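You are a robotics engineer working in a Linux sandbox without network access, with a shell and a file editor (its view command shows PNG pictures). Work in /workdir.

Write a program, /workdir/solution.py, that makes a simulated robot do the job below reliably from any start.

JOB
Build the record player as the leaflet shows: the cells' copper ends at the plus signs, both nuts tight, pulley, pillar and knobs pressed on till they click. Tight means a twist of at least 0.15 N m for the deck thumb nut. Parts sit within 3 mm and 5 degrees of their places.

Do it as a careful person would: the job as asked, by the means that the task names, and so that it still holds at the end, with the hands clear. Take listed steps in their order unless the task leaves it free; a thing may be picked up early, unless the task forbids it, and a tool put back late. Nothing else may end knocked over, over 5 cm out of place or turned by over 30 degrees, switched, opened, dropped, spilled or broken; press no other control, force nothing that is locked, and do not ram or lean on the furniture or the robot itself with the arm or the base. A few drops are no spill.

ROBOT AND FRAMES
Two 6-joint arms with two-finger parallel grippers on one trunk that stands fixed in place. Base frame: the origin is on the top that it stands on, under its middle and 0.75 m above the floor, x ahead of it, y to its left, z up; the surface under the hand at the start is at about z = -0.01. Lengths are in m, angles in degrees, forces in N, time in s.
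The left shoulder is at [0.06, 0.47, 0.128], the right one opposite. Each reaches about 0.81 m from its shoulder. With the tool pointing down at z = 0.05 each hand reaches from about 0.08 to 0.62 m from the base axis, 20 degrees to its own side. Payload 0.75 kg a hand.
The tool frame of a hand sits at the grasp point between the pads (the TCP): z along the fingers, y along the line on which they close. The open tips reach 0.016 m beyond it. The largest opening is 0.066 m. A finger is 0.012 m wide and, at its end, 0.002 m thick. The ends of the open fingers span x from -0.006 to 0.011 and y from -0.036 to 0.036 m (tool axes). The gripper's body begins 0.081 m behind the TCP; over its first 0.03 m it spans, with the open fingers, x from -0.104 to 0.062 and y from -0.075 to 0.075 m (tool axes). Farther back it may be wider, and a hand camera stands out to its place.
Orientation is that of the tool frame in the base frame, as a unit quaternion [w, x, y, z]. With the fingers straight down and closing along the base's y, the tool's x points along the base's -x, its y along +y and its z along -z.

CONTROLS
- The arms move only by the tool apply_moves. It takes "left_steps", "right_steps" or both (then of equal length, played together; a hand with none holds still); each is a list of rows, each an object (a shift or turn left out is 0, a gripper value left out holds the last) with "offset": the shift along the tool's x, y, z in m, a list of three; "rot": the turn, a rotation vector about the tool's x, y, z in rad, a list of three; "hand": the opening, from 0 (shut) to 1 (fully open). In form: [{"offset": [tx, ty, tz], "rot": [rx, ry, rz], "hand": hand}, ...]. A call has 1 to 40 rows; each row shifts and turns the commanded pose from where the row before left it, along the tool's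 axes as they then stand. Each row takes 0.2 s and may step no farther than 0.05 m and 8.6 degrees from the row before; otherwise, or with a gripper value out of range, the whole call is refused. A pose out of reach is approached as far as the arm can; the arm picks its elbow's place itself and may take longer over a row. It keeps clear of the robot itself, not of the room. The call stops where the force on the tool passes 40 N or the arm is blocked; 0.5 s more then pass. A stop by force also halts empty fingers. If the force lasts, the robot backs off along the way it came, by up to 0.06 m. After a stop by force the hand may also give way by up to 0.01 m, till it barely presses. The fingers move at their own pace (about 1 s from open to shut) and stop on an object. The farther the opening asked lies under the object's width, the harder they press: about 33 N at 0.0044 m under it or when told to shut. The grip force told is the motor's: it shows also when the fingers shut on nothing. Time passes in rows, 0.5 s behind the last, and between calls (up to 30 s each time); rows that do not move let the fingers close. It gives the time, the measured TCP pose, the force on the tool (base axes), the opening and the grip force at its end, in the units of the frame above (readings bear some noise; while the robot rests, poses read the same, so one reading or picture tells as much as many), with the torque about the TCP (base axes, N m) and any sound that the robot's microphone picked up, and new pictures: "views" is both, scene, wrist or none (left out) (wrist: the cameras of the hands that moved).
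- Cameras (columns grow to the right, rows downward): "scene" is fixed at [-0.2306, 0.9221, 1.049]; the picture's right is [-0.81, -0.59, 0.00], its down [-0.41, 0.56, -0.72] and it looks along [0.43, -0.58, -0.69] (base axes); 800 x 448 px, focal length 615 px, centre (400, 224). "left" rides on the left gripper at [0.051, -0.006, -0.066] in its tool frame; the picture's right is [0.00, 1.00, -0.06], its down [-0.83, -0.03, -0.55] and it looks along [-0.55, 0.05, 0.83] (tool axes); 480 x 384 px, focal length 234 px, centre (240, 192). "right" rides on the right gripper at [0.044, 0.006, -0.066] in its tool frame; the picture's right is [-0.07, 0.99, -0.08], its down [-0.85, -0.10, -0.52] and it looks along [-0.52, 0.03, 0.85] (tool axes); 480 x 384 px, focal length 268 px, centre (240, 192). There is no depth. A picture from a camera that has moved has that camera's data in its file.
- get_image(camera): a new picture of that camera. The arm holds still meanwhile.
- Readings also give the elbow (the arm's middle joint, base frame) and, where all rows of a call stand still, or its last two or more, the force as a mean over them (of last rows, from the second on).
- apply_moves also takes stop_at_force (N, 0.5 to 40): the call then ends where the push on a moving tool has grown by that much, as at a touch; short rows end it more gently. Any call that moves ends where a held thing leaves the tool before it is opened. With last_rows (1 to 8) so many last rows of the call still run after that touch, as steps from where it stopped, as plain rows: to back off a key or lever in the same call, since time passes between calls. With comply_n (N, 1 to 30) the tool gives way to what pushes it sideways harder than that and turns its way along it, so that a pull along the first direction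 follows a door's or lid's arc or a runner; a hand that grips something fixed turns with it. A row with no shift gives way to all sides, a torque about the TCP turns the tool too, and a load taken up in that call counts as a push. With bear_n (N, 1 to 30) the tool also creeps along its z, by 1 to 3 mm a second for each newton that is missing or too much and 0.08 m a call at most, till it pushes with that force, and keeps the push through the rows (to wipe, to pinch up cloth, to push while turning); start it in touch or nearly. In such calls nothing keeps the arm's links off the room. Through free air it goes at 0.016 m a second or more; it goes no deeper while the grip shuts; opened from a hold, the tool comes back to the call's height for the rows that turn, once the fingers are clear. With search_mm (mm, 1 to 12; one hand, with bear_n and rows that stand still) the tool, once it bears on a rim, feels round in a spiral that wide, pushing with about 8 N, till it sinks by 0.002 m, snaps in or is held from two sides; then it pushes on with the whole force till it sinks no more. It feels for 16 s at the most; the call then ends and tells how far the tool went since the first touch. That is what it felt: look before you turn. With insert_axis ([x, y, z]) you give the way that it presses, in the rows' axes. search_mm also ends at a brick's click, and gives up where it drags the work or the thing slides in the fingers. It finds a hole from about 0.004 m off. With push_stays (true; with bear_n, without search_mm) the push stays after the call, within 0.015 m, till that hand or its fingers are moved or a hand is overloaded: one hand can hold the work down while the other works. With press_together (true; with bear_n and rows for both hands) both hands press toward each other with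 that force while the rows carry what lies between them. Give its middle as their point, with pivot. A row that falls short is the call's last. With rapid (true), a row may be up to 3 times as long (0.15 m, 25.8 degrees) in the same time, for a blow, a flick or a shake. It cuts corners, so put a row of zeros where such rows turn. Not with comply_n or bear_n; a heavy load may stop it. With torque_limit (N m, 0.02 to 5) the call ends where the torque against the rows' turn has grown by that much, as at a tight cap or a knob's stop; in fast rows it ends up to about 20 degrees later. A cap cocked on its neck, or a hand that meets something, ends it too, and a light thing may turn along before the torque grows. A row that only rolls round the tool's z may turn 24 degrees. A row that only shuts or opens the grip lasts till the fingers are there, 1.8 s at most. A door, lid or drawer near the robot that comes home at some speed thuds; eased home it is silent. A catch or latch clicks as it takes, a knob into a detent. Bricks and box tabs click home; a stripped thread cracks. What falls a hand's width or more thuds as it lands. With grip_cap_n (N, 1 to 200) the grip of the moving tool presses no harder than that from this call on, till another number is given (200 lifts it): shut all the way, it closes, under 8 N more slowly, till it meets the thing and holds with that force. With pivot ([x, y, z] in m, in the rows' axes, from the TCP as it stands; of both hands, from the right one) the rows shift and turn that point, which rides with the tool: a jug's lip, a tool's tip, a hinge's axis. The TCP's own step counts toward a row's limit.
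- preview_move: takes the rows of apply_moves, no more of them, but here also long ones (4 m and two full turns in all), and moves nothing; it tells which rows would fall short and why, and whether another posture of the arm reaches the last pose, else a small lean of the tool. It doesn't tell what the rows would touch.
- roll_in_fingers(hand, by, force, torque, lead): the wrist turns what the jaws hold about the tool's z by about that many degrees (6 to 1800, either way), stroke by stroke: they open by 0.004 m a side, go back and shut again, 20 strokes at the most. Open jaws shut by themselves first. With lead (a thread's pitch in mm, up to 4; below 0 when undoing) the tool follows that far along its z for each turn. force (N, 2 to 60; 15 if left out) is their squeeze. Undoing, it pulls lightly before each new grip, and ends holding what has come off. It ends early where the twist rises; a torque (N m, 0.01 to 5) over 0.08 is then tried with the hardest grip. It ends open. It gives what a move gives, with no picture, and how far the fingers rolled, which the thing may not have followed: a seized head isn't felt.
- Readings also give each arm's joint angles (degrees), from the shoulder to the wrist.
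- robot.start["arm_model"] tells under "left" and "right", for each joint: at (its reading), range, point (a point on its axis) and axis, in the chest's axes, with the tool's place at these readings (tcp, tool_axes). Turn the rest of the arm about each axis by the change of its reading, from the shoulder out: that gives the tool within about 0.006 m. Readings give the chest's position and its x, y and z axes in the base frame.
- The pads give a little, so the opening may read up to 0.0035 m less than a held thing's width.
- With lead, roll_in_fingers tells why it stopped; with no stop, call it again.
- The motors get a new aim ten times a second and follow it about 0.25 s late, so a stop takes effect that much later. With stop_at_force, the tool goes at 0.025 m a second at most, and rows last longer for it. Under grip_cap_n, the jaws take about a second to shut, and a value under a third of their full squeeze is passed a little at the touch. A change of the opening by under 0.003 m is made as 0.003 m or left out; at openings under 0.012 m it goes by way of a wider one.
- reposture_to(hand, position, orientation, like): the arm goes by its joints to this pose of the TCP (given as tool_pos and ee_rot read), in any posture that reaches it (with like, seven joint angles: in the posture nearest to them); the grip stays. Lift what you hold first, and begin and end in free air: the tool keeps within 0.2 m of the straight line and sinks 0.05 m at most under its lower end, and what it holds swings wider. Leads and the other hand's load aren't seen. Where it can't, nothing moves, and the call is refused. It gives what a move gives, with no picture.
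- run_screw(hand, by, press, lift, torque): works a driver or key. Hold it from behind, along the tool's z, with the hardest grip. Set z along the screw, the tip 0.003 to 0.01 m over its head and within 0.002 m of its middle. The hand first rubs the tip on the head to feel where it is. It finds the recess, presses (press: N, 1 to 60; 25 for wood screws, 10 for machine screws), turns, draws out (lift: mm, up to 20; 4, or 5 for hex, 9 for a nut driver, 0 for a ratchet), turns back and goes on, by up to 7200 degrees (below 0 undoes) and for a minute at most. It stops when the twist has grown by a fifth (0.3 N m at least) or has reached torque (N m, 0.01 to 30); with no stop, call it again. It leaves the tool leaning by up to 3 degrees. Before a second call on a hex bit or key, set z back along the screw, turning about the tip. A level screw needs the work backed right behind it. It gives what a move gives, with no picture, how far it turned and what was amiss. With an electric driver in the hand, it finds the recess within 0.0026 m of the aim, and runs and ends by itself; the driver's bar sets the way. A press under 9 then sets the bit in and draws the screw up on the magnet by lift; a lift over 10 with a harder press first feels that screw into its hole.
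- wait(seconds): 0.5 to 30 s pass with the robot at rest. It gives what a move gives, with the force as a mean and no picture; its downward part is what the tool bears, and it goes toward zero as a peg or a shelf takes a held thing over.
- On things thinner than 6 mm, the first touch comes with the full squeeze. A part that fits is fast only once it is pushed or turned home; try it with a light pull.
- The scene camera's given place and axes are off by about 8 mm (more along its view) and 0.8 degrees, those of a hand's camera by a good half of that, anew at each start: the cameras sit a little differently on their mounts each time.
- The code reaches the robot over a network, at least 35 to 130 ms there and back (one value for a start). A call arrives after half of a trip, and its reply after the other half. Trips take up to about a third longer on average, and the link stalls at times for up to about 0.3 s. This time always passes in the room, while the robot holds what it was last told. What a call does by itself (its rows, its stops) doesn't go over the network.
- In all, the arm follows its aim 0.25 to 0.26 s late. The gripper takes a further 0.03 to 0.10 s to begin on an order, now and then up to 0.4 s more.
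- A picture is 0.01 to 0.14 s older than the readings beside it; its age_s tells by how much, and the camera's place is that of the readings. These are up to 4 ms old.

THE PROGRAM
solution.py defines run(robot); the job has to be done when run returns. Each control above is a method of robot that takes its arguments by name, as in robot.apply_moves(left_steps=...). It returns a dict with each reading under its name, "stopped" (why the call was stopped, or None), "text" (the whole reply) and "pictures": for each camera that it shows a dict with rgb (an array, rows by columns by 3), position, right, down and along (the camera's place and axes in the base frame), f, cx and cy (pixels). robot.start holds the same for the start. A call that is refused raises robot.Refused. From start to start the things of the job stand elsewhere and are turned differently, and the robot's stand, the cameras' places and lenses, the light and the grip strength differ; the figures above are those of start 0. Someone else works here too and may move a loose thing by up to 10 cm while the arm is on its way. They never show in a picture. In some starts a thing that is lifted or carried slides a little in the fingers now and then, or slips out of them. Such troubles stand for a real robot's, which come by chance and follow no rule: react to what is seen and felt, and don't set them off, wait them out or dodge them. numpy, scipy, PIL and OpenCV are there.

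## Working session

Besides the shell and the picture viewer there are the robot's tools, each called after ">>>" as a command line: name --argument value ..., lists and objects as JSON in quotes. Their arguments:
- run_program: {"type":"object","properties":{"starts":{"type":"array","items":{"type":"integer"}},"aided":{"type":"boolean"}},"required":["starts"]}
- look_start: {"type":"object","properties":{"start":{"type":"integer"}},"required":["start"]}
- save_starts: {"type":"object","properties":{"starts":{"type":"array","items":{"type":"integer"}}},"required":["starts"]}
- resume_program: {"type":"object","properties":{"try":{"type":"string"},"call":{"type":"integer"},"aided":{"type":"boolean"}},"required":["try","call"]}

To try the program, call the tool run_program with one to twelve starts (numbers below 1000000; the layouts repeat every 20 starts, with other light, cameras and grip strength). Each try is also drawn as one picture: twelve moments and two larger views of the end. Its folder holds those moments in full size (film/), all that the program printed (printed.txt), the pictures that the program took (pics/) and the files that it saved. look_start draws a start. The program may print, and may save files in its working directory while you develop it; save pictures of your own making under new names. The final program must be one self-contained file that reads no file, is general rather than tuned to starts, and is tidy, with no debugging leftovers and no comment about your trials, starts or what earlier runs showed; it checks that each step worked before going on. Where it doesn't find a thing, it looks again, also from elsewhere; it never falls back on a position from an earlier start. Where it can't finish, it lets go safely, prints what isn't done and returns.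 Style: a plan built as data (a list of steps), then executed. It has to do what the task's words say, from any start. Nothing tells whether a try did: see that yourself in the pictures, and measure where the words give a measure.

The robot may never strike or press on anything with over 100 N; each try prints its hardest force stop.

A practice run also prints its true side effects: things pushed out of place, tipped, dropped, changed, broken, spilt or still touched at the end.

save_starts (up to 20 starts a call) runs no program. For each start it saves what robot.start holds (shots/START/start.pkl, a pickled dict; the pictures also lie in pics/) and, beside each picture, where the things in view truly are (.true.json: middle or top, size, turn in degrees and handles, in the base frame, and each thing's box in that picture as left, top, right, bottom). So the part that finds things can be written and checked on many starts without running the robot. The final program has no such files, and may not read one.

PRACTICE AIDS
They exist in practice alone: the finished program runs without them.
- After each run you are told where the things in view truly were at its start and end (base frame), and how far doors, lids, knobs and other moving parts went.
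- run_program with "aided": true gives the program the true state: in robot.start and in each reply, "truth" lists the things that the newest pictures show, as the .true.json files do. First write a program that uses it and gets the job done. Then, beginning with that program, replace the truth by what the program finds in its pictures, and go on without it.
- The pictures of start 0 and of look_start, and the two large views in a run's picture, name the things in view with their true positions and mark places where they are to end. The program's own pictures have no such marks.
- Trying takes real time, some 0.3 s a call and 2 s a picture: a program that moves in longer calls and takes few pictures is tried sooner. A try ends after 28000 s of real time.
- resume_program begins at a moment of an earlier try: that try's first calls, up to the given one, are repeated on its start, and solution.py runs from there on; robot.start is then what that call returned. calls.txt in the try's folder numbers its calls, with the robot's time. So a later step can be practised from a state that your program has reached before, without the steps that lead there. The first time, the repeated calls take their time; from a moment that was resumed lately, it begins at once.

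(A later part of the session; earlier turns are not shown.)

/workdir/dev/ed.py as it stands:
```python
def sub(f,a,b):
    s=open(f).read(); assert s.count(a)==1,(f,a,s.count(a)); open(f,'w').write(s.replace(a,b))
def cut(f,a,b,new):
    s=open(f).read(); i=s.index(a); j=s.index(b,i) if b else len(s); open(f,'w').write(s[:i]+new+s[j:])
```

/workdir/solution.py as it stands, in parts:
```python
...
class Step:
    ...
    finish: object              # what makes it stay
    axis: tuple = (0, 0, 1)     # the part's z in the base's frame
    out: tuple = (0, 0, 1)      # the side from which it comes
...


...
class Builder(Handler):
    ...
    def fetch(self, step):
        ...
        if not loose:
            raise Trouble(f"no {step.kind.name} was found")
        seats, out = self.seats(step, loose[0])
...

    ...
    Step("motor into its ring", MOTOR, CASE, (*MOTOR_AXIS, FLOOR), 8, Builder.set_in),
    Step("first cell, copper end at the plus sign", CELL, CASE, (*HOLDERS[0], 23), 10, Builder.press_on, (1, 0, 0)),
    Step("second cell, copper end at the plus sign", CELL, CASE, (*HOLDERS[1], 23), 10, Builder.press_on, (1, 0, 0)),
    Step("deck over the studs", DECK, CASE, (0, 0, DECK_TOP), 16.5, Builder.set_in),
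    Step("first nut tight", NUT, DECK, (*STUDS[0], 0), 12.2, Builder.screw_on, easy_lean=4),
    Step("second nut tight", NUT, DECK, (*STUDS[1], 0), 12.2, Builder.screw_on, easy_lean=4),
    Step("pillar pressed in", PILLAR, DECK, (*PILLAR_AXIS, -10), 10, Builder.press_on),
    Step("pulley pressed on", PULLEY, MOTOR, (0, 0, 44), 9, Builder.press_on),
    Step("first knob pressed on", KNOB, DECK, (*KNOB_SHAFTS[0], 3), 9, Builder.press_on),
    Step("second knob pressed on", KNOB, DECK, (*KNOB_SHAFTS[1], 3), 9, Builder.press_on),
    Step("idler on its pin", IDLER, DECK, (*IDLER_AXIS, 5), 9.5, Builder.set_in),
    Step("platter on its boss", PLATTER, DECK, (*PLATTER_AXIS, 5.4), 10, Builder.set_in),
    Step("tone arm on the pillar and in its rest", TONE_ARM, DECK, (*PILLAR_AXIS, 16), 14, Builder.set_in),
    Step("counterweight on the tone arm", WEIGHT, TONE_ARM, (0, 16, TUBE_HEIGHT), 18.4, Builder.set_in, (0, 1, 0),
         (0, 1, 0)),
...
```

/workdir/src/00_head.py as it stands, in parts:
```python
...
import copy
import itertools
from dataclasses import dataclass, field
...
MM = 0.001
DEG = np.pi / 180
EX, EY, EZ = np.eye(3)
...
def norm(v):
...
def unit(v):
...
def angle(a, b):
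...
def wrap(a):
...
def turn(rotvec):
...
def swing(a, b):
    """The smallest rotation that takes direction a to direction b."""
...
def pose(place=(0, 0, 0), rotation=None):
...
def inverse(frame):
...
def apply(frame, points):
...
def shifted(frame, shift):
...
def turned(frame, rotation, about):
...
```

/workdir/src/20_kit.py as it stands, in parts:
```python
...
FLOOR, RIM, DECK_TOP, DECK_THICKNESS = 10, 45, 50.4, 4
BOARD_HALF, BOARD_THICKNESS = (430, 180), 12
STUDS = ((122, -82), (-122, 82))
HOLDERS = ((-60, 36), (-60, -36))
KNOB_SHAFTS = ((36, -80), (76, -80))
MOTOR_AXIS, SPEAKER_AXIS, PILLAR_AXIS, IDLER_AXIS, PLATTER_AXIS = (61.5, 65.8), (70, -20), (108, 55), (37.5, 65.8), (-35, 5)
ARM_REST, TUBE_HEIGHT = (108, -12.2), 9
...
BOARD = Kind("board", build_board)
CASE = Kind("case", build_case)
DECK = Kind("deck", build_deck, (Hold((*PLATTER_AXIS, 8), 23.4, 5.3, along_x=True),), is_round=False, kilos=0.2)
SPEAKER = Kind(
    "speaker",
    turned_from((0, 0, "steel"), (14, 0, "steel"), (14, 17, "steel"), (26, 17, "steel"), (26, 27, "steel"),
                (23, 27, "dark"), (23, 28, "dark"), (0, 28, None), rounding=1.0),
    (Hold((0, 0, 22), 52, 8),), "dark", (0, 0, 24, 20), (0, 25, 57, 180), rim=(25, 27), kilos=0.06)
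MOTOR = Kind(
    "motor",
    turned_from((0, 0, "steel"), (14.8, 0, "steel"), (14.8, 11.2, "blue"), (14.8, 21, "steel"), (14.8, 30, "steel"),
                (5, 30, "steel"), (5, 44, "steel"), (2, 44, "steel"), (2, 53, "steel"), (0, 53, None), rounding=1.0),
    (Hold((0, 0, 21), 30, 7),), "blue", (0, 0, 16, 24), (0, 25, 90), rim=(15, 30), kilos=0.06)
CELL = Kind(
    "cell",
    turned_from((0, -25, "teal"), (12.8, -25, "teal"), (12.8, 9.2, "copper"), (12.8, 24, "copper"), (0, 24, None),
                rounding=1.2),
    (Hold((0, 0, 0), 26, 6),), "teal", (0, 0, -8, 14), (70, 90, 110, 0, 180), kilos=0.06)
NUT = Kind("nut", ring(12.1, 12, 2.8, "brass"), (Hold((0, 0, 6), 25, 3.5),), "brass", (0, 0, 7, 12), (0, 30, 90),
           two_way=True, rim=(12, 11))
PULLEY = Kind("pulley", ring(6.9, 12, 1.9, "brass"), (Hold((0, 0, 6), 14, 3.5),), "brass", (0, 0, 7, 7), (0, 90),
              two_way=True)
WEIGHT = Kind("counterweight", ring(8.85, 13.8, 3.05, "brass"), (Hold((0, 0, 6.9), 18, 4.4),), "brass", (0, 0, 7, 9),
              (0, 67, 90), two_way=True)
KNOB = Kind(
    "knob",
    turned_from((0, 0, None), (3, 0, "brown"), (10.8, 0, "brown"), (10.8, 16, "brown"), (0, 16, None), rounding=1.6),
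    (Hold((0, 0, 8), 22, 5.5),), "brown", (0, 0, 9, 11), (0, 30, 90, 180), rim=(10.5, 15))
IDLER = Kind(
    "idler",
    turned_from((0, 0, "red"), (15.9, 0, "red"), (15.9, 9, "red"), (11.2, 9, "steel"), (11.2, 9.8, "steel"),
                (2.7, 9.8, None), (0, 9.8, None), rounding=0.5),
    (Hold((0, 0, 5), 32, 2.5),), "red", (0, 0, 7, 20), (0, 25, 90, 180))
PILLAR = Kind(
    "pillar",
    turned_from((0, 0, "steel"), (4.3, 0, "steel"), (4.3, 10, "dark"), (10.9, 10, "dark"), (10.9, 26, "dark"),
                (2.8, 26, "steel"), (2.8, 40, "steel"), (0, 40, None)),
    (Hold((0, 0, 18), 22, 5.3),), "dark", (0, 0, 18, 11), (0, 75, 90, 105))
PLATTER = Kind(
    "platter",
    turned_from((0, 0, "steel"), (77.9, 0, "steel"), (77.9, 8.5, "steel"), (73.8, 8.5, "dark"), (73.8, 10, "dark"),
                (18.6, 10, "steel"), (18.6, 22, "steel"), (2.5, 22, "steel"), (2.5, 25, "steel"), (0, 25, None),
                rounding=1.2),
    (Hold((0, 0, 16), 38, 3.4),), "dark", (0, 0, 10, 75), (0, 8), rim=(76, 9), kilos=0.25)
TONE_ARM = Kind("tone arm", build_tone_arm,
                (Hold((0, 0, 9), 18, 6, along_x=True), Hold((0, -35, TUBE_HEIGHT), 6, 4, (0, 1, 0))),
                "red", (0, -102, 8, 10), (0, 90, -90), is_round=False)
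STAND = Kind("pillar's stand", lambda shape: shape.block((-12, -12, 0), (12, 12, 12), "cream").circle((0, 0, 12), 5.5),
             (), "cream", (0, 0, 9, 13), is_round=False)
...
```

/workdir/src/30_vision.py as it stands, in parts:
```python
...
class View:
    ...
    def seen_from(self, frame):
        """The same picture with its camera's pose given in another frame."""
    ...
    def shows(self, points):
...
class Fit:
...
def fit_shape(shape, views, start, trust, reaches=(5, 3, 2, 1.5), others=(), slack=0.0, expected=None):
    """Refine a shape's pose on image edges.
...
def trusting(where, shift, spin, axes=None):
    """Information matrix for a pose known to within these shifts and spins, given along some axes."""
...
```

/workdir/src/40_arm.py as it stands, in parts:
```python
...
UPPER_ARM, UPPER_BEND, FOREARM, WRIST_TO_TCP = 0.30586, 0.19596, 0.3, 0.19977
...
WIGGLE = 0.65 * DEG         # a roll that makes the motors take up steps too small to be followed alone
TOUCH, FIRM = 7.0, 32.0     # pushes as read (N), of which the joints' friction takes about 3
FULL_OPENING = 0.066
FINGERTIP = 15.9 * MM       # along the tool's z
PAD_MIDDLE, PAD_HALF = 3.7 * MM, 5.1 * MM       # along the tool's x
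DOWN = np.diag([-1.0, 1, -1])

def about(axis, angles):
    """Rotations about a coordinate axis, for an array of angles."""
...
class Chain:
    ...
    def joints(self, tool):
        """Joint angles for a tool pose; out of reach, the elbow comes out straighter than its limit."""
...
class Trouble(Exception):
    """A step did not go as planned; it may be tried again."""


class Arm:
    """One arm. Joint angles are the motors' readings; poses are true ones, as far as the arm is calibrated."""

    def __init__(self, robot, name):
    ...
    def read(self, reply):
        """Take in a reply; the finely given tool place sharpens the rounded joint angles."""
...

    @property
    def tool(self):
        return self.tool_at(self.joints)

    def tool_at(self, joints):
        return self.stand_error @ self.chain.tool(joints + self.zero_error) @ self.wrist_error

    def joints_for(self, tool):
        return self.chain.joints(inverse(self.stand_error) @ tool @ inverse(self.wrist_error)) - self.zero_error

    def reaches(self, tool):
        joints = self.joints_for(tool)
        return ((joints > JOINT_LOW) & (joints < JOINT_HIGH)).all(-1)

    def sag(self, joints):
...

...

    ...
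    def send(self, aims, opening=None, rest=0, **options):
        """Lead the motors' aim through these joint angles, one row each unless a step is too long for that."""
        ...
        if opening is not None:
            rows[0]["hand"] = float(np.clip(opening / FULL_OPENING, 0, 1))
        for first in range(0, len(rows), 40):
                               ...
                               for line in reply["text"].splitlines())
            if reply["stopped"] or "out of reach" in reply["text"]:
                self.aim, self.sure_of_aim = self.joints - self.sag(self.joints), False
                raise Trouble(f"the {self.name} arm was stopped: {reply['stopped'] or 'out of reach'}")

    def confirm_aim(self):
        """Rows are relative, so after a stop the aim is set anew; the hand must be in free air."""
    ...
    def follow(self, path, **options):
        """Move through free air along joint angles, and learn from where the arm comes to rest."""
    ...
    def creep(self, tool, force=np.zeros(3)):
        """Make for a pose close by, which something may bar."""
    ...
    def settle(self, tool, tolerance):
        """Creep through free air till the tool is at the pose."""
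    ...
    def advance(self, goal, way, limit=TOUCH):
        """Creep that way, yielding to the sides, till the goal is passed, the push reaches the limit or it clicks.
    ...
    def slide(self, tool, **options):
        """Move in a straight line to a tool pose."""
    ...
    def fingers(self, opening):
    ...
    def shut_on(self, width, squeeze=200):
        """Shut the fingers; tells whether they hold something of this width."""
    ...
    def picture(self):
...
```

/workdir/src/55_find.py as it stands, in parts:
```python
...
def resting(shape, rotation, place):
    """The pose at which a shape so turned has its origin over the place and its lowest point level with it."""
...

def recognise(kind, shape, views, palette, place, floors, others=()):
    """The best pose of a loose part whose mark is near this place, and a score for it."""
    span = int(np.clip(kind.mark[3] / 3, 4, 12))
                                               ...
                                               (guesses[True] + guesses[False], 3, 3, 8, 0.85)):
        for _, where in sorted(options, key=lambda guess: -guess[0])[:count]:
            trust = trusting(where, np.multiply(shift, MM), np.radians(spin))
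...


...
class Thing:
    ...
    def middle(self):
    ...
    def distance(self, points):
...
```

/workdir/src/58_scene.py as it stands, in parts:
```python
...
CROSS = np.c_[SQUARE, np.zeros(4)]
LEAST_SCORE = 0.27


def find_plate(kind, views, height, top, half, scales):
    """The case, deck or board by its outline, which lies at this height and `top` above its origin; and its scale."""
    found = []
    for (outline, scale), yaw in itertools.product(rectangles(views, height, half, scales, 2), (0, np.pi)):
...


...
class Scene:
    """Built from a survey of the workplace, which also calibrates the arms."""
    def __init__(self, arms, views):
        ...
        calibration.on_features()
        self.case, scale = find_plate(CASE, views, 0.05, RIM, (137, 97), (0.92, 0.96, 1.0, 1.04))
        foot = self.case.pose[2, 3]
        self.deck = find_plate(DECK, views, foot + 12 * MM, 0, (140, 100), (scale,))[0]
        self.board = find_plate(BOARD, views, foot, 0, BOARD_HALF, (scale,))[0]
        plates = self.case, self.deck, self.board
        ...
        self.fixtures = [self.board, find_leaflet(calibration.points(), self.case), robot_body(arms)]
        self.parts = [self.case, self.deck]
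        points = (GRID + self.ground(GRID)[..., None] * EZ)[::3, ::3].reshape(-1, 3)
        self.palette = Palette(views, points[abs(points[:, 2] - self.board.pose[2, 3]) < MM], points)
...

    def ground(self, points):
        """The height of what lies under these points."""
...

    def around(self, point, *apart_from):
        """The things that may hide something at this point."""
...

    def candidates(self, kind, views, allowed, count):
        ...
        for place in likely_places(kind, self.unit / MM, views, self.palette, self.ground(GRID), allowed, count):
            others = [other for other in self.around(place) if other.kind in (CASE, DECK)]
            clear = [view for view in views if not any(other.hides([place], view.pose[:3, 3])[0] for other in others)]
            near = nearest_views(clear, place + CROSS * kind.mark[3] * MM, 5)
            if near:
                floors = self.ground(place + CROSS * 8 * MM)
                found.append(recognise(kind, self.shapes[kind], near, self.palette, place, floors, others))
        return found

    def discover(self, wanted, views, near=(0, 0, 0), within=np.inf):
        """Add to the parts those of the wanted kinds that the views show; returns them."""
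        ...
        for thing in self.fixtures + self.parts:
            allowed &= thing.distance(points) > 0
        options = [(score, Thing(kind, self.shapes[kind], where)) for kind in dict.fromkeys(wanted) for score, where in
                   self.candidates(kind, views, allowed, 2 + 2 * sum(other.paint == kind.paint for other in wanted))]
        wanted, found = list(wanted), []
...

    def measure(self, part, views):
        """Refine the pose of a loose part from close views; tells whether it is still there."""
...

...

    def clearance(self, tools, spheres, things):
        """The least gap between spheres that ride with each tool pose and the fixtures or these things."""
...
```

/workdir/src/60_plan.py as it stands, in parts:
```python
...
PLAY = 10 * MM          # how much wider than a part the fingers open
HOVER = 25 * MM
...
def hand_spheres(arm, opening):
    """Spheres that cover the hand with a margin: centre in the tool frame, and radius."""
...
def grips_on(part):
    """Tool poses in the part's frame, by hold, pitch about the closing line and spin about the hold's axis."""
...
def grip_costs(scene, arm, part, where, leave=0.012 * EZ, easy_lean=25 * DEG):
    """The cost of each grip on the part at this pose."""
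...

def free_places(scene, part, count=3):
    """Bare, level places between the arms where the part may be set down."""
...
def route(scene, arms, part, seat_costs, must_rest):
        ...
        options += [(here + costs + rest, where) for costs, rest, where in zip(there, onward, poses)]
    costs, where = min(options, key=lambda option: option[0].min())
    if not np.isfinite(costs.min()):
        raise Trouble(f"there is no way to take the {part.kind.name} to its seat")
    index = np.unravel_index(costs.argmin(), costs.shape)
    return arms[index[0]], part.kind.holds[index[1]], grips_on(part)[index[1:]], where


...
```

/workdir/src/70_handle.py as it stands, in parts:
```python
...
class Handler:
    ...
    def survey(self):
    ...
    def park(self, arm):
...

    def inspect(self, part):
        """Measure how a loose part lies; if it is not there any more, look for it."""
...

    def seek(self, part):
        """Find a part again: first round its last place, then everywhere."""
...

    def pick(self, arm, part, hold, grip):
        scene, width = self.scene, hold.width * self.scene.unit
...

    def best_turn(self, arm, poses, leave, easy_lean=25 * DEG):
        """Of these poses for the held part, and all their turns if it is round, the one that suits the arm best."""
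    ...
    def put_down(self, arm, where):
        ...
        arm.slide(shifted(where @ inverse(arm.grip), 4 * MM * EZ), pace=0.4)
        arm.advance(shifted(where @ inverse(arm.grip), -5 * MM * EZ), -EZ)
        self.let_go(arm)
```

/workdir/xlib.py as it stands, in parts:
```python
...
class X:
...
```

View /workdir/tmp/a.png

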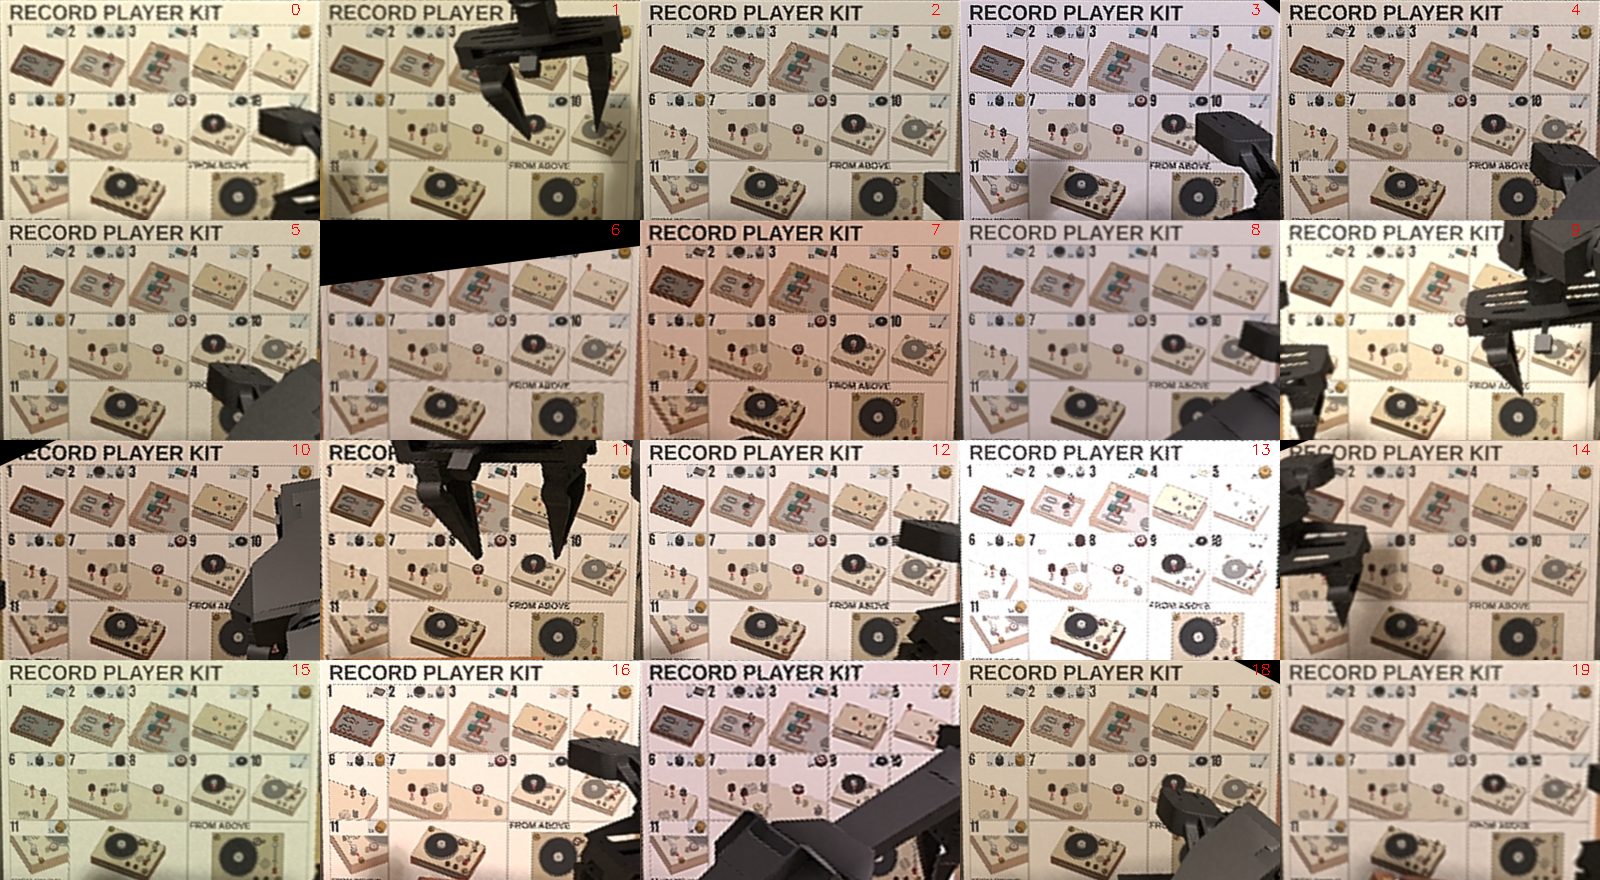

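```bash
cd /workdir && grep -h "TEXT" runs/01[0-7]*/out.txt | sed 's/[0-9]\+/N/g' | sort | uniq -c | sort -rn | cut -c1-230 | head -8
cat > /tmp/e.py <<'E'
exec(open('/workdir/dev/ed.py').read())
f='/workdir/src/40_arm.py'
sub(f,'''    """A step did not go as planned; it may be tried again."""
''','''    """A step did not go as planned; it may be tried again."""


class Resisted(Trouble):
    """A move was stopped by force or torque."""
''')
sub(f,'''            rows[0]["hand"] = float''','''            rows[len(aims) // 3]["hand"] = float''')
sub(f,'''            if reply["stopped"] or "out of reach" in reply["text"]:
                self.aim, self.sure_of_aim = self.joints - self.sag(self.joints), False
                raise Trouble(f"the {self.name} arm was stopped: {reply['stopped'] or 'out of reach'}")
''','''            if reply["stopped"] or "out of reach" in reply["text"]:
                self.aim, self.sure_of_aim = self.joints - self.sag(self.joints), False
                reason = reply["stopped"] or f"out of the {self.name} arm's reach"
                raise (Resisted if "force" in reason or "torque" in reason else Trouble)(reason)
''')
sub(f,'''    def tool_at(self, joints):''','''    @property
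    def twist(self):
        """The torque with which the wrist turns clockwise."""
        return -self.torque @ self.tool[:3, 2]

    def tool_at(self, joints):''')

f='/workdir/src/55_find.py'
sub(f,'''def recognise(kind, shape, views, palette, place, floors, others=()):
    """The best pose of a loose part whose mark is near this place, and a score for it."""''','''def recognise(kind, shape, views, palette, place, floors, others=(), expected=()):
    """The best score and pose of a part whose mark is near this place; some poses may be expected."""''')
sub(f,'''        for _, where in sorted(options, key=lambda guess: -guess[0])[:count]:''','''        for where in [*expected, *(guess[1] for guess in sorted(options, key=lambda guess: -guess[0])[:count])]:''')

f='/workdir/src/58_scene.py'
cut(f,'def find_plate','    found = []','''def find_plate(kind, views, height, scales):
    """The case, deck or board by its outline, which lies at this height; and its scale."""
    *half, top = OUTLINES[kind]
''')
sub(f,'LEAST_SCORE = 0.27\n','''LEAST_SCORE = 0.27
OUTLINES = {CASE: (137, 97, RIM), DECK: (140, 100, 0), BOARD: (*BOARD_HALF, 0)}     # half sizes and height
''')
sub(f,'find_plate(CASE, views, 0.05, RIM, (137, 97), (0.92','find_plate(CASE, views, 0.05, (0.92')
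sub(f,'foot + 12 * MM, 0, (140, 100), (scale,))','foot + 12 * MM, (scale,))')
sub(f,'foot, 0, BOARD_HALF, (scale,))','foot, (scale,))')
sub(f,'        self.parts = [self.case, self.deck]\n','        self.parts, self.built = [self.case, self.deck], [self.case]\n')
sub(f,'''    def ground(self, points):''','''    @property
    def plate(self):
        """What shows best where the player stands."""
        return self.deck if self.deck in self.built else self.case

    def move(self, thing, where):
        """Give a thing a new pose; all that is built goes with its plate."""
        change = where @ inverse(thing.pose)
        for part in self.built if thing is self.plate else [thing]:
            part.pose = change @ part.pose

    def ground(self, points):''')
sub(f,'''    def around(self, point, *apart_from):''','''    def floors(self, place, others):
        """The heights at which a part may rest at this place: on the ground, or on one of the large things."""
        floors = self.ground(place + CROSS * 8 * MM)
        below = place - np.outer(np.arange(0, 50, 2), MM * EZ)
        raised = any(other.kind in (CASE, DECK, PLATTER) and other.distance(below).min() < 0 for other in others)
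        return np.r_[floors, floors.max() + raised * np.array([5, 10, 15]) * self.unit]

    def around(self, point, *apart_from):''')
sub(f,'''            others = [other for other in self.around(place) if other.kind in (CASE, DECK)]
''','''            others = self.around(place)
''')
sub(f,'''                floors = self.ground(place + CROSS * 8 * MM)
''','''                floors = self.floors(place, others)
''')
sub(f,'''            allowed &= thing.distance(points) > 0
''','''            allowed &= thing.kind is PLATTER or thing.distance(points) > 0
''')
sub(f,'''allowed, 2 + 2 * sum(''','''allowed, 3 + 2 * sum(''')
cut(f,'    def measure(self','    def clearance','''    def measure(self, part, views, expected=()):
        """Refine the pose of a part from close views; tells whether it is still there."""
        others = self.around(part.middle, part)
        if part.kind in OUTLINES:
            fit = max((fit_shape(part.shape, views, where, trusting(where, 3 * MM, tilt * DEG), (12, 8, 5, 3, 2),
                                 others, 0.5 * MM) for where in (part.pose, *expected)
                       for tilt in [np.array([0.02, 0.02, 2]) if part in self.built else 1.5]), key=Fit.worth)
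            score, where = 0.7 * fit.support, fit.pose
        else:
            mark = apply(part.pose, np.multiply(part.kind.mark[:3], self.unit))
            score, where = recognise(part.kind, part.shape, views, self.palette, mark, self.floors(mark, others),
                                     others, expected)
        if score > LEAST_SCORE:
            self.move(part, where)
        return score > LEAST_SCORE

    def sight(self, thing, views):
        """Correct the pose of something built, as one hand sees it from close by; tells whether it shows."""
        arm, (height, tilt) = views[0].arm, (1.5, 0.02) if thing is self.plate else (0.2, 0.2)
        others = [other for other in self.around(arm.tool[:3, 3] - 0.03 * EZ) + self.built
                  if other not in (thing, arm.held)]
        if arm.held:
            others.append(Thing(None, arm.held.shape, views[0].tool @ arm.grip))
        trust = trusting(thing.pose, np.multiply((1.5, 1.5, height), MM), np.radians([tilt, tilt, 0.3]))
        fit = fit_shape(thing.shape, views, thing.pose, trust, (7, 5, 3, 2), set(others), 0.3 * MM * (len(views) > 1))
        if fit.support > 0.25:
            self.move(thing, fit.pose)
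        return fit.support > 0.25

    def find_again(self, part, views, near=(0, 0, 0), within=np.inf):
        """Give a part that has moved its new pose; tells whether the views show it."""
        known = self.parts
        self.parts = [other for other in known if other is not part]
        try:
            if part.kind in OUTLINES:
                height = part.pose[2, 3] + OUTLINES[part.kind][2] * self.unit
                found = find_plate(part.kind, views, height, (self.unit / MM,))[:1]
            else:
                found = self.discover([part.kind], views, near, within)
        except Trouble:
            found = []
        self.parts = known
        if found:
            self.move(part, found[0].pose)
        return bool(found)

''')
sub(f,'''            fit = max((fit_shape(part.shape, views, where, trusting(where, 3 * MM, tilt * DEG), (12, 8, 5, 3, 2),
                                 others, 0.5 * MM) for where in (part.pose, *expected)
                       for tilt in [np.array([0.02, 0.02, 2]) if part in self.built else 1.5]), key=Fit.worth)
''','''            spin = np.radians([0.02, 0.02, 2] if part in self.built else 1.5)
            fit = max((fit_shape(part.shape, views, where, trusting(where, 3 * MM, spin), (12, 8, 5, 3, 2), others,
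                                 0.5 * MM) for where in (part.pose, *expected)), key=lambda fit: fit.support)
''')

f='/workdir/src/70_handle.py'
cut(f,'    def inspect(self','    def seek','''    def inspect(self, part, expected=lambda: ()):
        """Measure how a part lies; if it is not there any more, look for it."""
        scene, size = self.scene, norm(np.ptp(part.shape.edges[:, :3], axis=0))
        for _ in range(3):
            views = self.look_at(part.middle, min(0.055 + 0.4 * size, 0.15), 2)
            if part.kind not in OUTLINES and scene.plate.distance(part.middle[None])[0] < 0.035:
                scene.sight(scene.plate, views)
            if scene.measure(part, views, expected()):
                return
            self.seek(part)
        raise Trouble(f"the {part.kind.name} cannot be made out")

''')
cut(f,'    def pick(self','    def best_turn','''    def follow_up(self, arm, part, height=0.3):
        """Correct the place of a part under the open hand, as that hand sees it."""
        trust = trusting(part.pose, np.multiply((2, 2, height), MM), np.radians([0.3, 0.3, 2]))
        fit = fit_shape(part.shape, [arm.picture()], part.pose, trust, (7, 5, 3, 2),
                        self.scene.around(part.middle, part))
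        if fit.support < 0.35:
            raise Trouble(f"the {part.kind.name} is not where it was")
        part.pose = fit.pose

    def hover(self, arm, part, hold, grip):
        self.travel(arm, shifted(part.pose @ grip, HOVER * EZ), opening=hold.width * self.scene.unit + PLAY)
        self.follow_up(arm, part)

    def pick(self, arm, part, hold, grip):
        self.hover(arm, part, hold, grip)
        arm.slide(shifted(part.pose @ grip, 10 * MM * EZ), pace=0.4)
        arm.creep(shifted(part.pose @ grip, 4 * MM * EZ))
        arm.settle(part.pose @ grip, np.multiply((1.8, 1.8, 1.2), MM))
        if not arm.shut_on(hold.width * self.scene.unit):
            raise Trouble(f"the fingers missed the {part.kind.name}")
        arm.held, arm.hold, arm.grip = part, hold, inverse(arm.tool) @ part.pose
        arm.grip[1, 3] -= apply(arm.grip, np.multiply(hold.middle, self.scene.unit))[1]

    def has_lost(self, arm):
        return arm.opening < arm.hold.width * self.scene.unit - 4.5 * MM

    def check_grip(self, arm, view):
        """Measure how the part sits in the fingers, where it may have slid."""
        if self.has_lost(arm):
            raise Trouble(f"the {arm.held.kind.name} has slipped out")

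        def fit_from(slide, shift, pitch):
            trust = trusting(arm.grip, np.multiply(shift, MM), np.radians([0.5, pitch, 0.5]))
            return fit_shape(arm.held.shape, [view.seen_from(view.tool)], shifted(arm.grip, slide * MM * across),
                             trust, (5, 4, 3, 2))

        across = unit(np.cross(EY, BETWEEN_PADS - arm.mount[:3, 3]))
        steady = fit_from(0, (1, 0.2, 0.3), 1)
        slid = max((fit_from(slide, (2, 0.2, 2), 3) for slide in (-7, -4.5, -2, 2, 4.5, 7)), key=lambda fit: fit.support)
        has_slid = abs((slid.pose - arm.grip)[:3, 3] @ across) > 1.5 * MM and slid.support > steady.support + 0.1
        arm.grip = slid.pose if has_slid else steady.pose

''')
sub(f,'''        arm.advance(shifted(where @ inverse(arm.grip), -5 * MM * EZ), -EZ)
        self.let_go(arm)''','''        arm.advance(shifted(where @ inverse(arm.grip), -5 * MM * EZ), -EZ)
        self.let_go(arm)

    def free_hands(self):
        """After trouble: put back what a hand still carries, and let go of anything else."""
        for arm in self.arms:
            if arm.held and self.has_lost(arm):
                part, where, arm.held = arm.held, arm.tool @ arm.grip, None
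                part.pose = resting(part.shape, where[:3, :3], np.r_[where[:2, 3], self.scene.ground(where[:3, 3])])
            if arm.held:
                self.put_down(arm, arm.held.pose)
            elif arm.squeeze > 3:
                arm.fingers(arm.opening + PLAY)''')
f='/workdir/src/40_arm.py'
sub(f,'DOWN = np.diag','BETWEEN_PADS = np.array([PAD_MIDDLE, 0, FINGERTIP - 3 * MM])\nDOWN = np.diag')
f='/workdir/src/60_plan.py'
sub(f,'''    costs, where = min(options, key=lambda option: option[0].min())
    if not np.isfinite(costs.min()):
        raise Trouble(f"there is no way to take the {part.kind.name} to its seat")
    index = np.unravel_index(costs.argmin(), costs.shape)
    return arms[index[0]], part.kind.holds[index[1]], grips_on(part)[index[1:]], where
''','''    costs, where = min(options, key=lambda option: option[0].min())
    return *cheapest_grip(arms, part, costs), where
''')
sub(f,'''def free_places(''','''def cheapest_grip(arms, part, costs):
    """The arm, the hold and the grip that cost least."""
    if not np.isfinite(np.min(costs)):
        raise Trouble(f"no hand can take the {part.kind.name} as needed")
    index = np.unravel_index(np.argmin(costs), np.shape(costs))
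    return arms[index[0]], part.kind.holds[index[1]], grips_on(part)[index[1:]]


def free_places(''')
E
python3 /tmp/e.py
cat > src/80_steps.py <<'E'
# ---------------------------------------------------------------------------
# The plan, and how its steps are carried out
# ---------------------------------------------------------------------------

LOOSE, SNUG, CLICK, THREAD = "loose", "snug", "click", "thread"


@dataclass(frozen=True)
class Step:
    what: str
    kind: Kind
    base: Kind                  # what it goes on
    seat: tuple                 # where its origin ends, in the base's frame (mm)
    depth: float                # how far it goes from its first touch to its seat (mm)
    fit: str
    axis: tuple = (0, 0, 1)     # the part's z in the base's frame
    out: tuple = (0, 0, 1)      # the side from which it comes


PLAN = [
    Step("speaker in its ring", SPEAKER, CASE, (*SPEAKER_AXIS, FLOOR), 6, LOOSE),
    Step("motor in its ring", MOTOR, CASE, (*MOTOR_AXIS, FLOOR), 8, LOOSE),
    Step("first cell, copper end at the plus sign", CELL, CASE, (*HOLDERS[0], 23), 11, SNUG, (1, 0, 0)),
    Step("second cell, copper end at the plus sign", CELL, CASE, (*HOLDERS[1], 23), 11, SNUG, (1, 0, 0)),
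    Step("deck over the studs", DECK, CASE, (0, 0, DECK_TOP), 16.5, LOOSE),
    Step("first nut tight", NUT, DECK, (*STUDS[0], 0), 12.2, THREAD),
    Step("second nut tight", NUT, DECK, (*STUDS[1], 0), 12.2, THREAD),
    Step("pillar pressed in", PILLAR, DECK, (*PILLAR_AXIS, -10), 10, CLICK),
    Step("pulley pressed on", PULLEY, MOTOR, (0, 0, 44), 9, CLICK),
    Step("first knob pressed on", KNOB, DECK, (*KNOB_SHAFTS[0], 3), 9, CLICK),
    Step("second knob pressed on", KNOB, DECK, (*KNOB_SHAFTS[1], 3), 9, CLICK),
    Step("idler on its pin", IDLER, DECK, (*IDLER_AXIS, 5), 9.5, LOOSE),
    Step("platter on its boss", PLATTER, DECK, (*PLATTER_AXIS, 5.4), 10, LOOSE),
    Step("tone arm on the pillar and in its rest", TONE_ARM, DECK, (*PILLAR_AXIS, 16), 14, LOOSE),
    Step("counterweight on the tone arm", WEIGHT, TONE_ARM, (0, 16, TUBE_HEIGHT), 18.4, LOOSE, (0, 1, 0), (0, 1, 0)),
]

PITCH = 1.0 * MM        # of the studs' thread
TIGHT = 0.42            # a twist as read (N m), of which the wrist's friction takes about 0.1


def rolled(tool, roll):
    """The tool turned about the line from the wrist to the point between the pads."""
    return tool @ turned(np.eye(4), turn(unit(BETWEEN_PADS + WRIST_TO_TCP * EZ) * roll), BETWEEN_PADS)


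class Builder(Handler):

    def find_kit(self, plan):
        views = self.survey()
        self.scene = Scene(self.arms, views)
        self.scene.discover([step.kind for step in plan if step.kind is not DECK] + [STAND], views)

    def base(self, step):
        return next(part for part in self.scene.built if part.kind is step.base)

    def way_out(self, step):
        return self.base(step).pose[:3, :3] @ step.out

    def seats(self, step, part):
        """The poses at which the part may end."""
        seat = self.base(step).pose @ pose(np.multiply(step.seat, self.scene.unit), swing(EZ, step.axis))
        over = seat @ turned(np.eye(4), about(0, np.pi), part.shape.middle * EZ)
        return [seat, over] if step.kind.two_way else [seat]

    def near_seat(self, step, part):
        """Poses on the way into the seat, if the part is thought to be about there."""
        poses = [shifted(self.seats(step, part)[0], rise * MM * self.way_out(step))
                 for rise in np.arange(0, step.depth, 3.5)]
        return poses if norm(apply(poses[0], part.shape.middle) - part.middle) < 0.04 else []

    def rise(self, step, part):
        """How far the part stands out of its seat; None unless it is squarely on its way in."""
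        seat, out = max(self.seats(step, part), key=lambda seat: seat[:3, 2] @ part.pose[:3, 2]), self.way_out(step)
        if part.kind.is_round:
            seat = pose(seat[:3, 3], swing(part.pose[:3, 2], seat[:3, 2]) @ part.pose[:3, :3])
        offsets = apply(part.pose - seat, part.shape.edges[:, :3])
        along = offsets @ out
        square = norm(offsets - np.outer(along, out)).max() < 5 * MM and np.ptp(along) < 5 * MM
        return along.mean() if square and -4 * MM < along.mean() < (step.depth - 1) * self.scene.unit else None

    def choose(self, step):
        scene = self.scene
        loose = [part for part in scene.parts if part.kind is step.kind and part not in scene.built]
        loose = loose or scene.discover([step.kind], self.survey())
        if not loose:
            raise Trouble(f"no {step.kind.name} was found")
        return min(loose, key=lambda part: norm(part.middle - self.seats(step, part)[0][:3, 3]))

    def carry_out(self, step):
        """Look at the part and do what it needs next, till it is seen or felt to be home."""
        scene, part, troubles = self.scene, self.choose(step), 0
        finish = {LOOSE: self.push_home, SNUG: self.tamp, CLICK: self.tamp, THREAD: self.screw_down}[step.fit]
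        for _ in range(14):
            try:
                self.inspect(part, lambda: self.near_seat(step, part))
                rise = self.rise(step, part)
                if rise is None:
                    home = self.bring(step, part)
                else:
                    home = step.fit in (LOOSE, SNUG) and rise < 2 * MM or finish(step, part)
                if home:
                    part.pose = self.seats(step, part)[0]
                    scene.built.append(part)
                    return
            except Trouble as trouble:
                print(f"{step.what}: {trouble}; looking again")
                self.free_hands()
                self.inspect(scene.plate)
        raise Trouble(f"the {step.kind.name} would not go home")

    def bring(self, step, part):
        """Take the part one leg of its way: to its seat, or to a place for a new grip. Tells whether it clicked."""
        scene, leave = self.scene, (step.depth + 3) * MM * self.way_out(step)
        easy_lean = (10 if step.fit is THREAD else 25) * DEG
        costs = np.min([[grip_costs(scene, arm, part, seat, leave, easy_lean) for arm in self.arms]
                        for seat in self.seats(step, part)], 0)
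        askew = abs(wrap(4 * angle(part.pose[:3, 2], EZ))) / 4 > 7 * DEG
        arm, hold, grip, rest = route(scene, self.arms, part, costs, askew and step.kind is not CELL)
        self.pick(arm, part, hold, grip)
        if rest is not None:
            return self.put_down(arm, rest)
        self.insert(arm, step, self.best_turn(arm, self.seats(step, part), leave, easy_lean))
        return self.press(arm, step)

    def insert(self, arm, step, seat):
        """Bring the held part before its seat, line it up by sight and feel it in."""
        scene, base, out = self.scene, self.base(step), self.way_out(step)
        seat = inverse(base.pose) @ shifted(seat, step.depth * scene.unit * out)

        def mouth(gap=0.0):
            return shifted(base.pose @ seat @ inverse(arm.grip), gap * out)

        self.travel(arm, shifted(mouth(5 * MM), 0.03 * EZ))
        for spread in (None, 1.0 * MM, 1.4 * MM, 2.0 * MM):
            view = arm.picture()
            self.check_grip(arm, view)
            if not scene.sight(scene.plate, [view]) and step.kind not in (DECK, PLATTER) and not spread:
                raise Trouble("the case is not where it was")
            if base is not scene.plate:
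                scene.sight(base, [view])
            if spread:
                arm.slide(mouth(3 * MM), pace=0.4)
                if self.feel_in(arm, mouth(), -out, 0 if step.fit is SNUG else 2.5 * MM, spread):
                    return
            arm.slide(mouth(7 * MM), pace=0.4, rest=1)
        raise Trouble(f"the {step.kind.name} did not find its seat")

    def feel_in(self, arm, mouth, way, enough, spread):
        """Try the likeliest places round the mouth; tells whether the part sank in."""
        across = swing(EZ, way)[:, :2]
        spots = np.array(list(itertools.product(np.arange(-20, 21) * 0.25 * MM, repeat=2)))
        chance, drift = np.exp(-0.5 * (norm(spots) / spread) ** 2), np.zeros(2)
        for _ in range(8):
            spot = spots[chance.argmax()]
            line = shifted(mouth, across @ (spot - drift))
            arm.settle(shifted(line, -2.5 * MM * way), 2 * MM)
            arm.creep(line)
            landed = (arm.tool - mouth)[:3, 3] @ across
            arm.creep(shifted(line, (enough + 1.5 * MM) * way))
            if arm.advance(shifted(mouth, enough * way), way) <= 0:
                return True
            drift = np.clip(drift + 0.3 * (landed - spot), -1.5 * MM, 1.5 * MM)
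            for tried in (landed, (arm.tool - mouth)[:3, 3] @ across):
                chance *= 1 - 0.6 * np.exp(-2 * (norm(spots - tried) / spread) ** 2)
        return False

    def bear_on(self, arm, goal, way, limit):
        """Push that way, as far as the goal or as hard as the limit; tells whether it clicked."""
        heard = arm.clicks
        with suppress(Resisted):
            arm.advance(goal, way, limit)
        return arm.clicks > heard

    def press(self, arm, step):
        """Push the held part home and let go; tells whether a part that should click did."""
        way, part = -self.way_out(step), arm.held
        left = (apply(self.seats(step, part)[0], part.shape.middle) - apply(arm.tool @ arm.grip, part.shape.middle)) @ way
        clicked = self.bear_on(arm, shifted(arm.tool, (left + 5 * MM) * way), way,
                               FIRM if step.fit in (SNUG, CLICK) else TOUCH)
        self.let_go(arm)
        return clicked and step.fit is CLICK

    def grip_in_place(self, part, easy_lean):
        return cheapest_grip(self.arms, part, [grip_costs(self.scene, arm, part, part.pose, easy_lean=easy_lean * DEG)
                                               for arm in self.arms])

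    def push_home(self, step, part):
        arm, hold, grip = self.grip_in_place(part, 25)
        self.pick(arm, part, hold, grip)
        return self.press(arm, step)

    def tamp(self, step, part):
        """Press on the part with the shut fingertips; tells whether a part that should click did."""
        arm, hold, grip = self.grip_in_place(part, 8)
        self.hover(arm, part, hold, grip)
        tool = part.pose @ grip
        top = np.r_[part.middle[:2], apply(part.pose, part.shape.edges[:, :3])[:, 2].max()]
        tool = shifted(tool, top - apply(tool, (PAD_MIDDLE, 0, FINGERTIP)))
        arm.slide(shifted(tool, 12 * MM * EZ), pace=0.4)
        arm.shut_on(0)
        arm.slide(shifted(tool, 4 * MM * EZ), pace=0.4)
        arm.settle(shifted(tool, 2 * MM * EZ), np.multiply((1, 1, 3), MM))
        clicked = self.bear_on(arm, shifted(tool, -(step.depth + 3) * MM * EZ), -EZ, HARD)
        arm.slide(shifted(tool, HOVER * EZ), pace=0.4)
        return clicked and step.fit is CLICK

    def stroke(self, arm, centre):
        """Tool poses of the longest free clockwise turn with this point between the pads."""
        wrist, pads = apply(arm.tool, -WRIST_TO_TCP * EZ), apply(arm.tool, BETWEEN_PADS)
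        tool = shifted(turned(arm.tool, swing(pads - wrist, centre - wrist), pads), centre - pads)
        rolls = np.radians(np.arange(-160, 161, 20)) - arm.joints[5]
        tools = np.array([rolled(tool, roll) for roll in rolls])
        gaps = self.scene.clearance(tools, hand_spheres(arm, FULL_OPENING), []).min(1)
        nearest = abs(rolls).argmin()
        spans = ndimage.label(gaps >= min(gaps[nearest], 5 * MM))[0]
        return tools[spans == spans[nearest]]

    def screw_down(self, step, nut):
        """Spin the nut down with a light grip, stroke by stroke, and tighten it; tells whether it is tight."""
        arm, hold, grip = self.grip_in_place(nut, 4)
        width, lowest = hold.width * self.scene.unit, apply(self.seats(step, nut)[0], nut.shape.middle)[2]
        self.hover(arm, nut, hold, grip)
        arm.slide(shifted(nut.pose @ grip, 2 * MM * EZ), pace=0.4)
        turns, tight = 0.0, False
        while turns < 12 and not tight:
            path = arm.joints_for(self.stroke(arm, nut.middle + MM * EZ))
            arm.follow(path[path[:, 5] < max(arm.joints[5], path[0, 5] + DEG)][::-1], rapid=True, rest=1)
            self.follow_up(arm, nut)
            tools = self.stroke(arm, nut.middle)
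            arm.settle(tools[0], 1.5 * MM)
            if not arm.shut_on(width, 12):
                raise Trouble("the fingers missed the nut")
            sink = np.clip(nut.middle[2] - lowest, 0, PITCH * len(tools) / 18)
            tools[:, 2, 3] -= np.linspace(0, sink, len(tools))
            try:
                arm.follow(arm.joints_for(tools), rapid=True, torque_limit=0.1)
            except Resisted:
                tight = self.tighten(arm, width)
            nut.pose, turns = shifted(nut.pose, -sink * EZ), turns + len(tools) / 18
            arm.fingers(width + PLAY)
        arm.slide(shifted(arm.tool, HOVER * EZ), pace=0.4)
        self.inspect(self.scene.plate)
        return tight and nut.middle[2] < lowest + 3 * MM

    def tighten(self, arm, width):
        """Turn on in small steps with the full grip; tells whether the twist came up to tight."""
        arm.shut_on(width)
        for _ in range(20):
            if arm.twist > TIGHT:
                return True
            arm.send([arm.chain.joints(rolled(arm.chain.tool(arm.aim), 1.5 * DEG))])
        return False


def run(robot):
    builder, left = Builder(robot), list(PLAN)
    try:
        builder.find_kit(PLAN)
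        while left:
            builder.carry_out(left[0])
            print("Done:", left.pop(0).what)
    except Trouble as trouble:
        print(f"Gave up: {trouble}. Not done:", "; ".join(step.what for step in left))
    with suppress(Trouble):
        builder.free_hands()
    for arm in builder.arms:
        with suppress(Trouble):
            builder.park(arm)
E
sed -i 's/^import itertools$/import itertools\nfrom contextlib import suppress/' src/00_head.py
sed -i 's/^TOUCH, FIRM = 7.0, 32.0     #/TOUCH, FIRM, HARD = 7.0, 30.0, 37.0     #/' src/40_arm.py; cat dev/t_route.py
```

```text
      4    TEXT right joints allow a turn about the tool's z of: [N.N, -N.N]
      4    TEXT left joints allow a turn about the tool's z of: [N.N, -N.N]
      3    TEXT strokes: N
      3    TEXT heard: snap
      3    TEXT fingers rolled: N.N
      2    TEXT stopped: the arm has no room for the strokes
      2    TEXT stopped in row N (right hand): the held thing left the tool; the commanded pose is now the measured one
      2    TEXT right hand out of reach, approached as far as the arm can: row N (row N: the arm would meet the robot's body; short by N.N m and N.N degrees)
exec(open('/workdir/dev/core.py').read()); exec(open('/workdir/dev/harness.py').read())
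for st in map(int,sys.argv[1:]):
    rb,arms,views=load_survey(st); b=Builder(rb); b.arms=A=list(arms.values()); d=pickle.load(open(f'/workdir/tmp/scene{st}.pkl','rb')); sc=b.scene=restore(A,d); b.built=[sc.case]; o=[]; t0=time.time()
    if 'clutter' not in d:
        for v in views: v.place()
        sc.clutter=d['clutter']=abs(level_edges(views,sc.ground(GRID))).astype(np.float32); pickle.dump(d,open(f'/workdir/tmp/scene{st}.pkl','wb'))
    for step in PLAN:
        loose=[p for p in sc.parts if p.kind is step.kind and p not in b.built]
        if not loose: continue
        seats,out=b.seats(step,loose[0]); part=min(loose,key=lambda p:norm(p.middle-seats[0][:3,3]))
        costs=np.min([[grip_costs(sc,a,part,s,(step.depth+3)*MM*out,step.easy_lean*DEG) for a in A] for s in seats],0); s=''
        try:
            for k in range(4):
                askew=abs(wrap(4*angle(part.pose[:3,2],EZ)))/4>7*DEG
                arm,hold,grip,rest=route(sc,A,part,costs,askew and step.kind is not CELL)
                arm.held,arm.grip,arm.opening=part,inverse(grip),hold.width*sc.unit-.0015
                w=b.best_turn(arm,seats if rest is None else [rest],(step.depth+3)*MM*out,(step.easy_lean if rest is None else 25)*DEG)
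                s+='%s%d>%d'%(arm.name[0],angle((part.pose@grip)[:3,2],-EZ)/DEG+.5,angle((w@grip)[:3,2],-EZ)/DEG+.5); arm.held=None
                if rest is None: break
                part.pose=rest
        except Trouble as e: s+='!!'
        arm.held=None; part.pose=seats[0]; b.built.append(part)
        if s[1:]!='0>0': o.append(step.kind.name[:3]+':'+s)
    print(st,'%ds'%(time.time()-t0),*o)
```

```bash
cd /workdir && grep -h "TROUBLE\|force" runs/01[0-7]*/out.txt | cut -c1-200 | sort | uniq | head -8; cat dev/both.sh dev/t_find.py; (timeout 570 bash dev/both.sh dev/t_find.py 2>&1 | cut -c1-250)
```

```text
   TEXT stopped in row 1 (left hand): the force on the tool passed its limit at 40 N (the readings are from after the stop); the commanded pose is now the measured one
TROUBLE the cell did not find its seat
TROUBLE the counterweight did not find its seat
TROUBLE the fingers missed the cell
TROUBLE the left arm was stopped: stopped in row 1 (left hand): the force on the tool passed its limit at 40 N (the readings are from after the stop); the commanded pose is now the measured one
TROUBLE the motor has been moved
TROUBLE the right arm was stopped: out of reach
TROUBLE the right arm was stopped: stopped in row 16 (right hand): the held thing left the tool; the commanded pose is now the measured one
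export OMP_NUM_THREADS=1 OPENBLAS_NUM_THREADS=1; cd /workdir
python3 $1 0 1 2 3 4 6 > tmp/o1 2>&1 & python3 $1 9 12 13 14 16 18 > tmp/o2 2>&1; wait; cat tmp/o1 tmp/o2
exec(open('/workdir/dev/core.py').read()); exec(open('/workdir/dev/harness.py').read())
WANT=list(KINDS)+[CELL,NUT,KNOB]
for st in map(int,sys.argv[1:]):
    rb,arms,views=load_survey(st); T=truth(st); sc=restore(list(arms.values()),pickle.load(open(f'/workdir/tmp/scene{st}.pkl','rb')))
    for v in views: v.place()
    sc.parts=sc.parts[:2]; M=truth_map(T,sc.case.pose); log=[]; _c=sc.candidates
    def cand(kind,*a):
        r=_c(kind,*a); log.extend((kind,s,w) for s,w in r); return r
    sc.candidates=cand; t0=time.time(); sc.discover(WANT,views); o=[]; bad=[]
    X=[(np.array(t['centre']),q.middle) for t in T for q in sc.parts if NAMES.get(t['name']) is q.kind and q.kind in KINDS and norm(q.middle-apply(M,t['centre']))<.009]
    a,b=np.transpose(X,(1,0,2)); R=turn(EZ*np.angle(np.sum(((b-b.mean(0))@(1,1j,0))*((a-a.mean(0))@(1,-1j,0))))); M=pose(np.median(b-a@R.T,0),R)
    for t in T:
        for q in sc.parts[2:]:
            if NAMES.get(t['name']) is q.kind and norm(q.middle-apply(M,t['centre']))<.004 and q.kind.is_round:
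                tl=angle(q.pose[:3,2],EZ)/DEG; tl=abs(90-tl) if q.kind in(CELL,WEIGHT) else tl
                if abs(tl-t['tilt'])>5: o.append('tilt %s %d/%d'%(q.kind.name[:6],tl,t['tilt']))
    for k in KINDS[:-1]:
        P=[apply(M,t['centre']) for t in T if NAMES.get(t['name']) is k]; L=[(s,apply(w,sc.shapes[k].middle),w) for kk,s,w in log if kk is k]
        tr=[max([s for s,m,w in L if norm(m-p)<.004],default=0) for p in P]
        fa=max([(s,i) for i,(s,m,w) in enumerate(L) if all(norm(m-p)>.004 for p in P)],default=(0,0))
        miss=any(min([norm(q.middle-p) for q in sc.parts if q.kind is k],default=9)>.004 for p in P)
        if miss or min(tr,default=1)<.36 or fa[0]>.8*min(tr,default=1): o.append('%s%s %d/%d'%('!'*miss,k.name[:6],100*min(tr,default=0),100*fa[0]))
        if miss:
            for p,t in zip(P,tr):
                if t<max(fa[0],.3):
                    s,m,w=min(L,key=lambda l:norm(l[1]-p)); w=w if norm(m-p)<.02 else pose(p-sc.shapes[k].middle)
                    bad+=[overlay(v,[(sc.shapes[k],w)],130,pad=1.8) for v in nearest_views(views,p,2)]
            if fa[0]>.25: w=L[fa[1]][2]; bad+=[255-overlay(v,[(sc.shapes[k],w)],130,pad=1.8)[:4] if 0 else cv2.rectangle(overlay(v,[(sc.shapes[k],w)],130,pad=1.8),(0,0),(129,129),(0,0,255),2) for v in nearest_views(views,L[fa[1]][1],1)]
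    print(st,'%.0fs'%(time.time()-t0),len(sc.parts),*o,sep=', ')
    pickle.dump([cv2.putText(b,str(st),(3,14),0,.5,(0,255,255)) for b in bad],open(f'/workdir/tmp/bad{st}.pkl','wb'))
    d=pickle.load(open(f'/workdir/tmp/scene{st}.pkl','rb')); d['parts']=[(p.kind.name,p.pose) for p in sc.parts]; pickle.dump(d,open(f'/workdir/tmp/scene{st}.pkl','wb'))
0, 58s, 17, tilt cell 0/11, tilt cell 0/11, tilt counte 0/23
1, 61s, 17
2, 56s, 17, tilt cell 0/11, tilt counte 0/23
3, 58s, 16, tilt cell 0/11, knob 49/44
4, 57s, 16, tilt cell 0/11, tilt cell 0/11, tilt counte 0/7
6, 60s, 16, tilt cell 0/12, tilt cell 0/11, knob 33/11
9, 57s, 16
12, 62s, 17, tilt cell 0/11
13, 56s, 17, tilt cell 0/8, tilt cell 0/11, !tone a 0/36
14, 57s, 16, tilt cell 0/55, tilt cell 0/11, tilt counte 0/7
16, 57s, 17, knob 34/33
18, 62s, 17, tilt cell 0/11, counte 50/43
```

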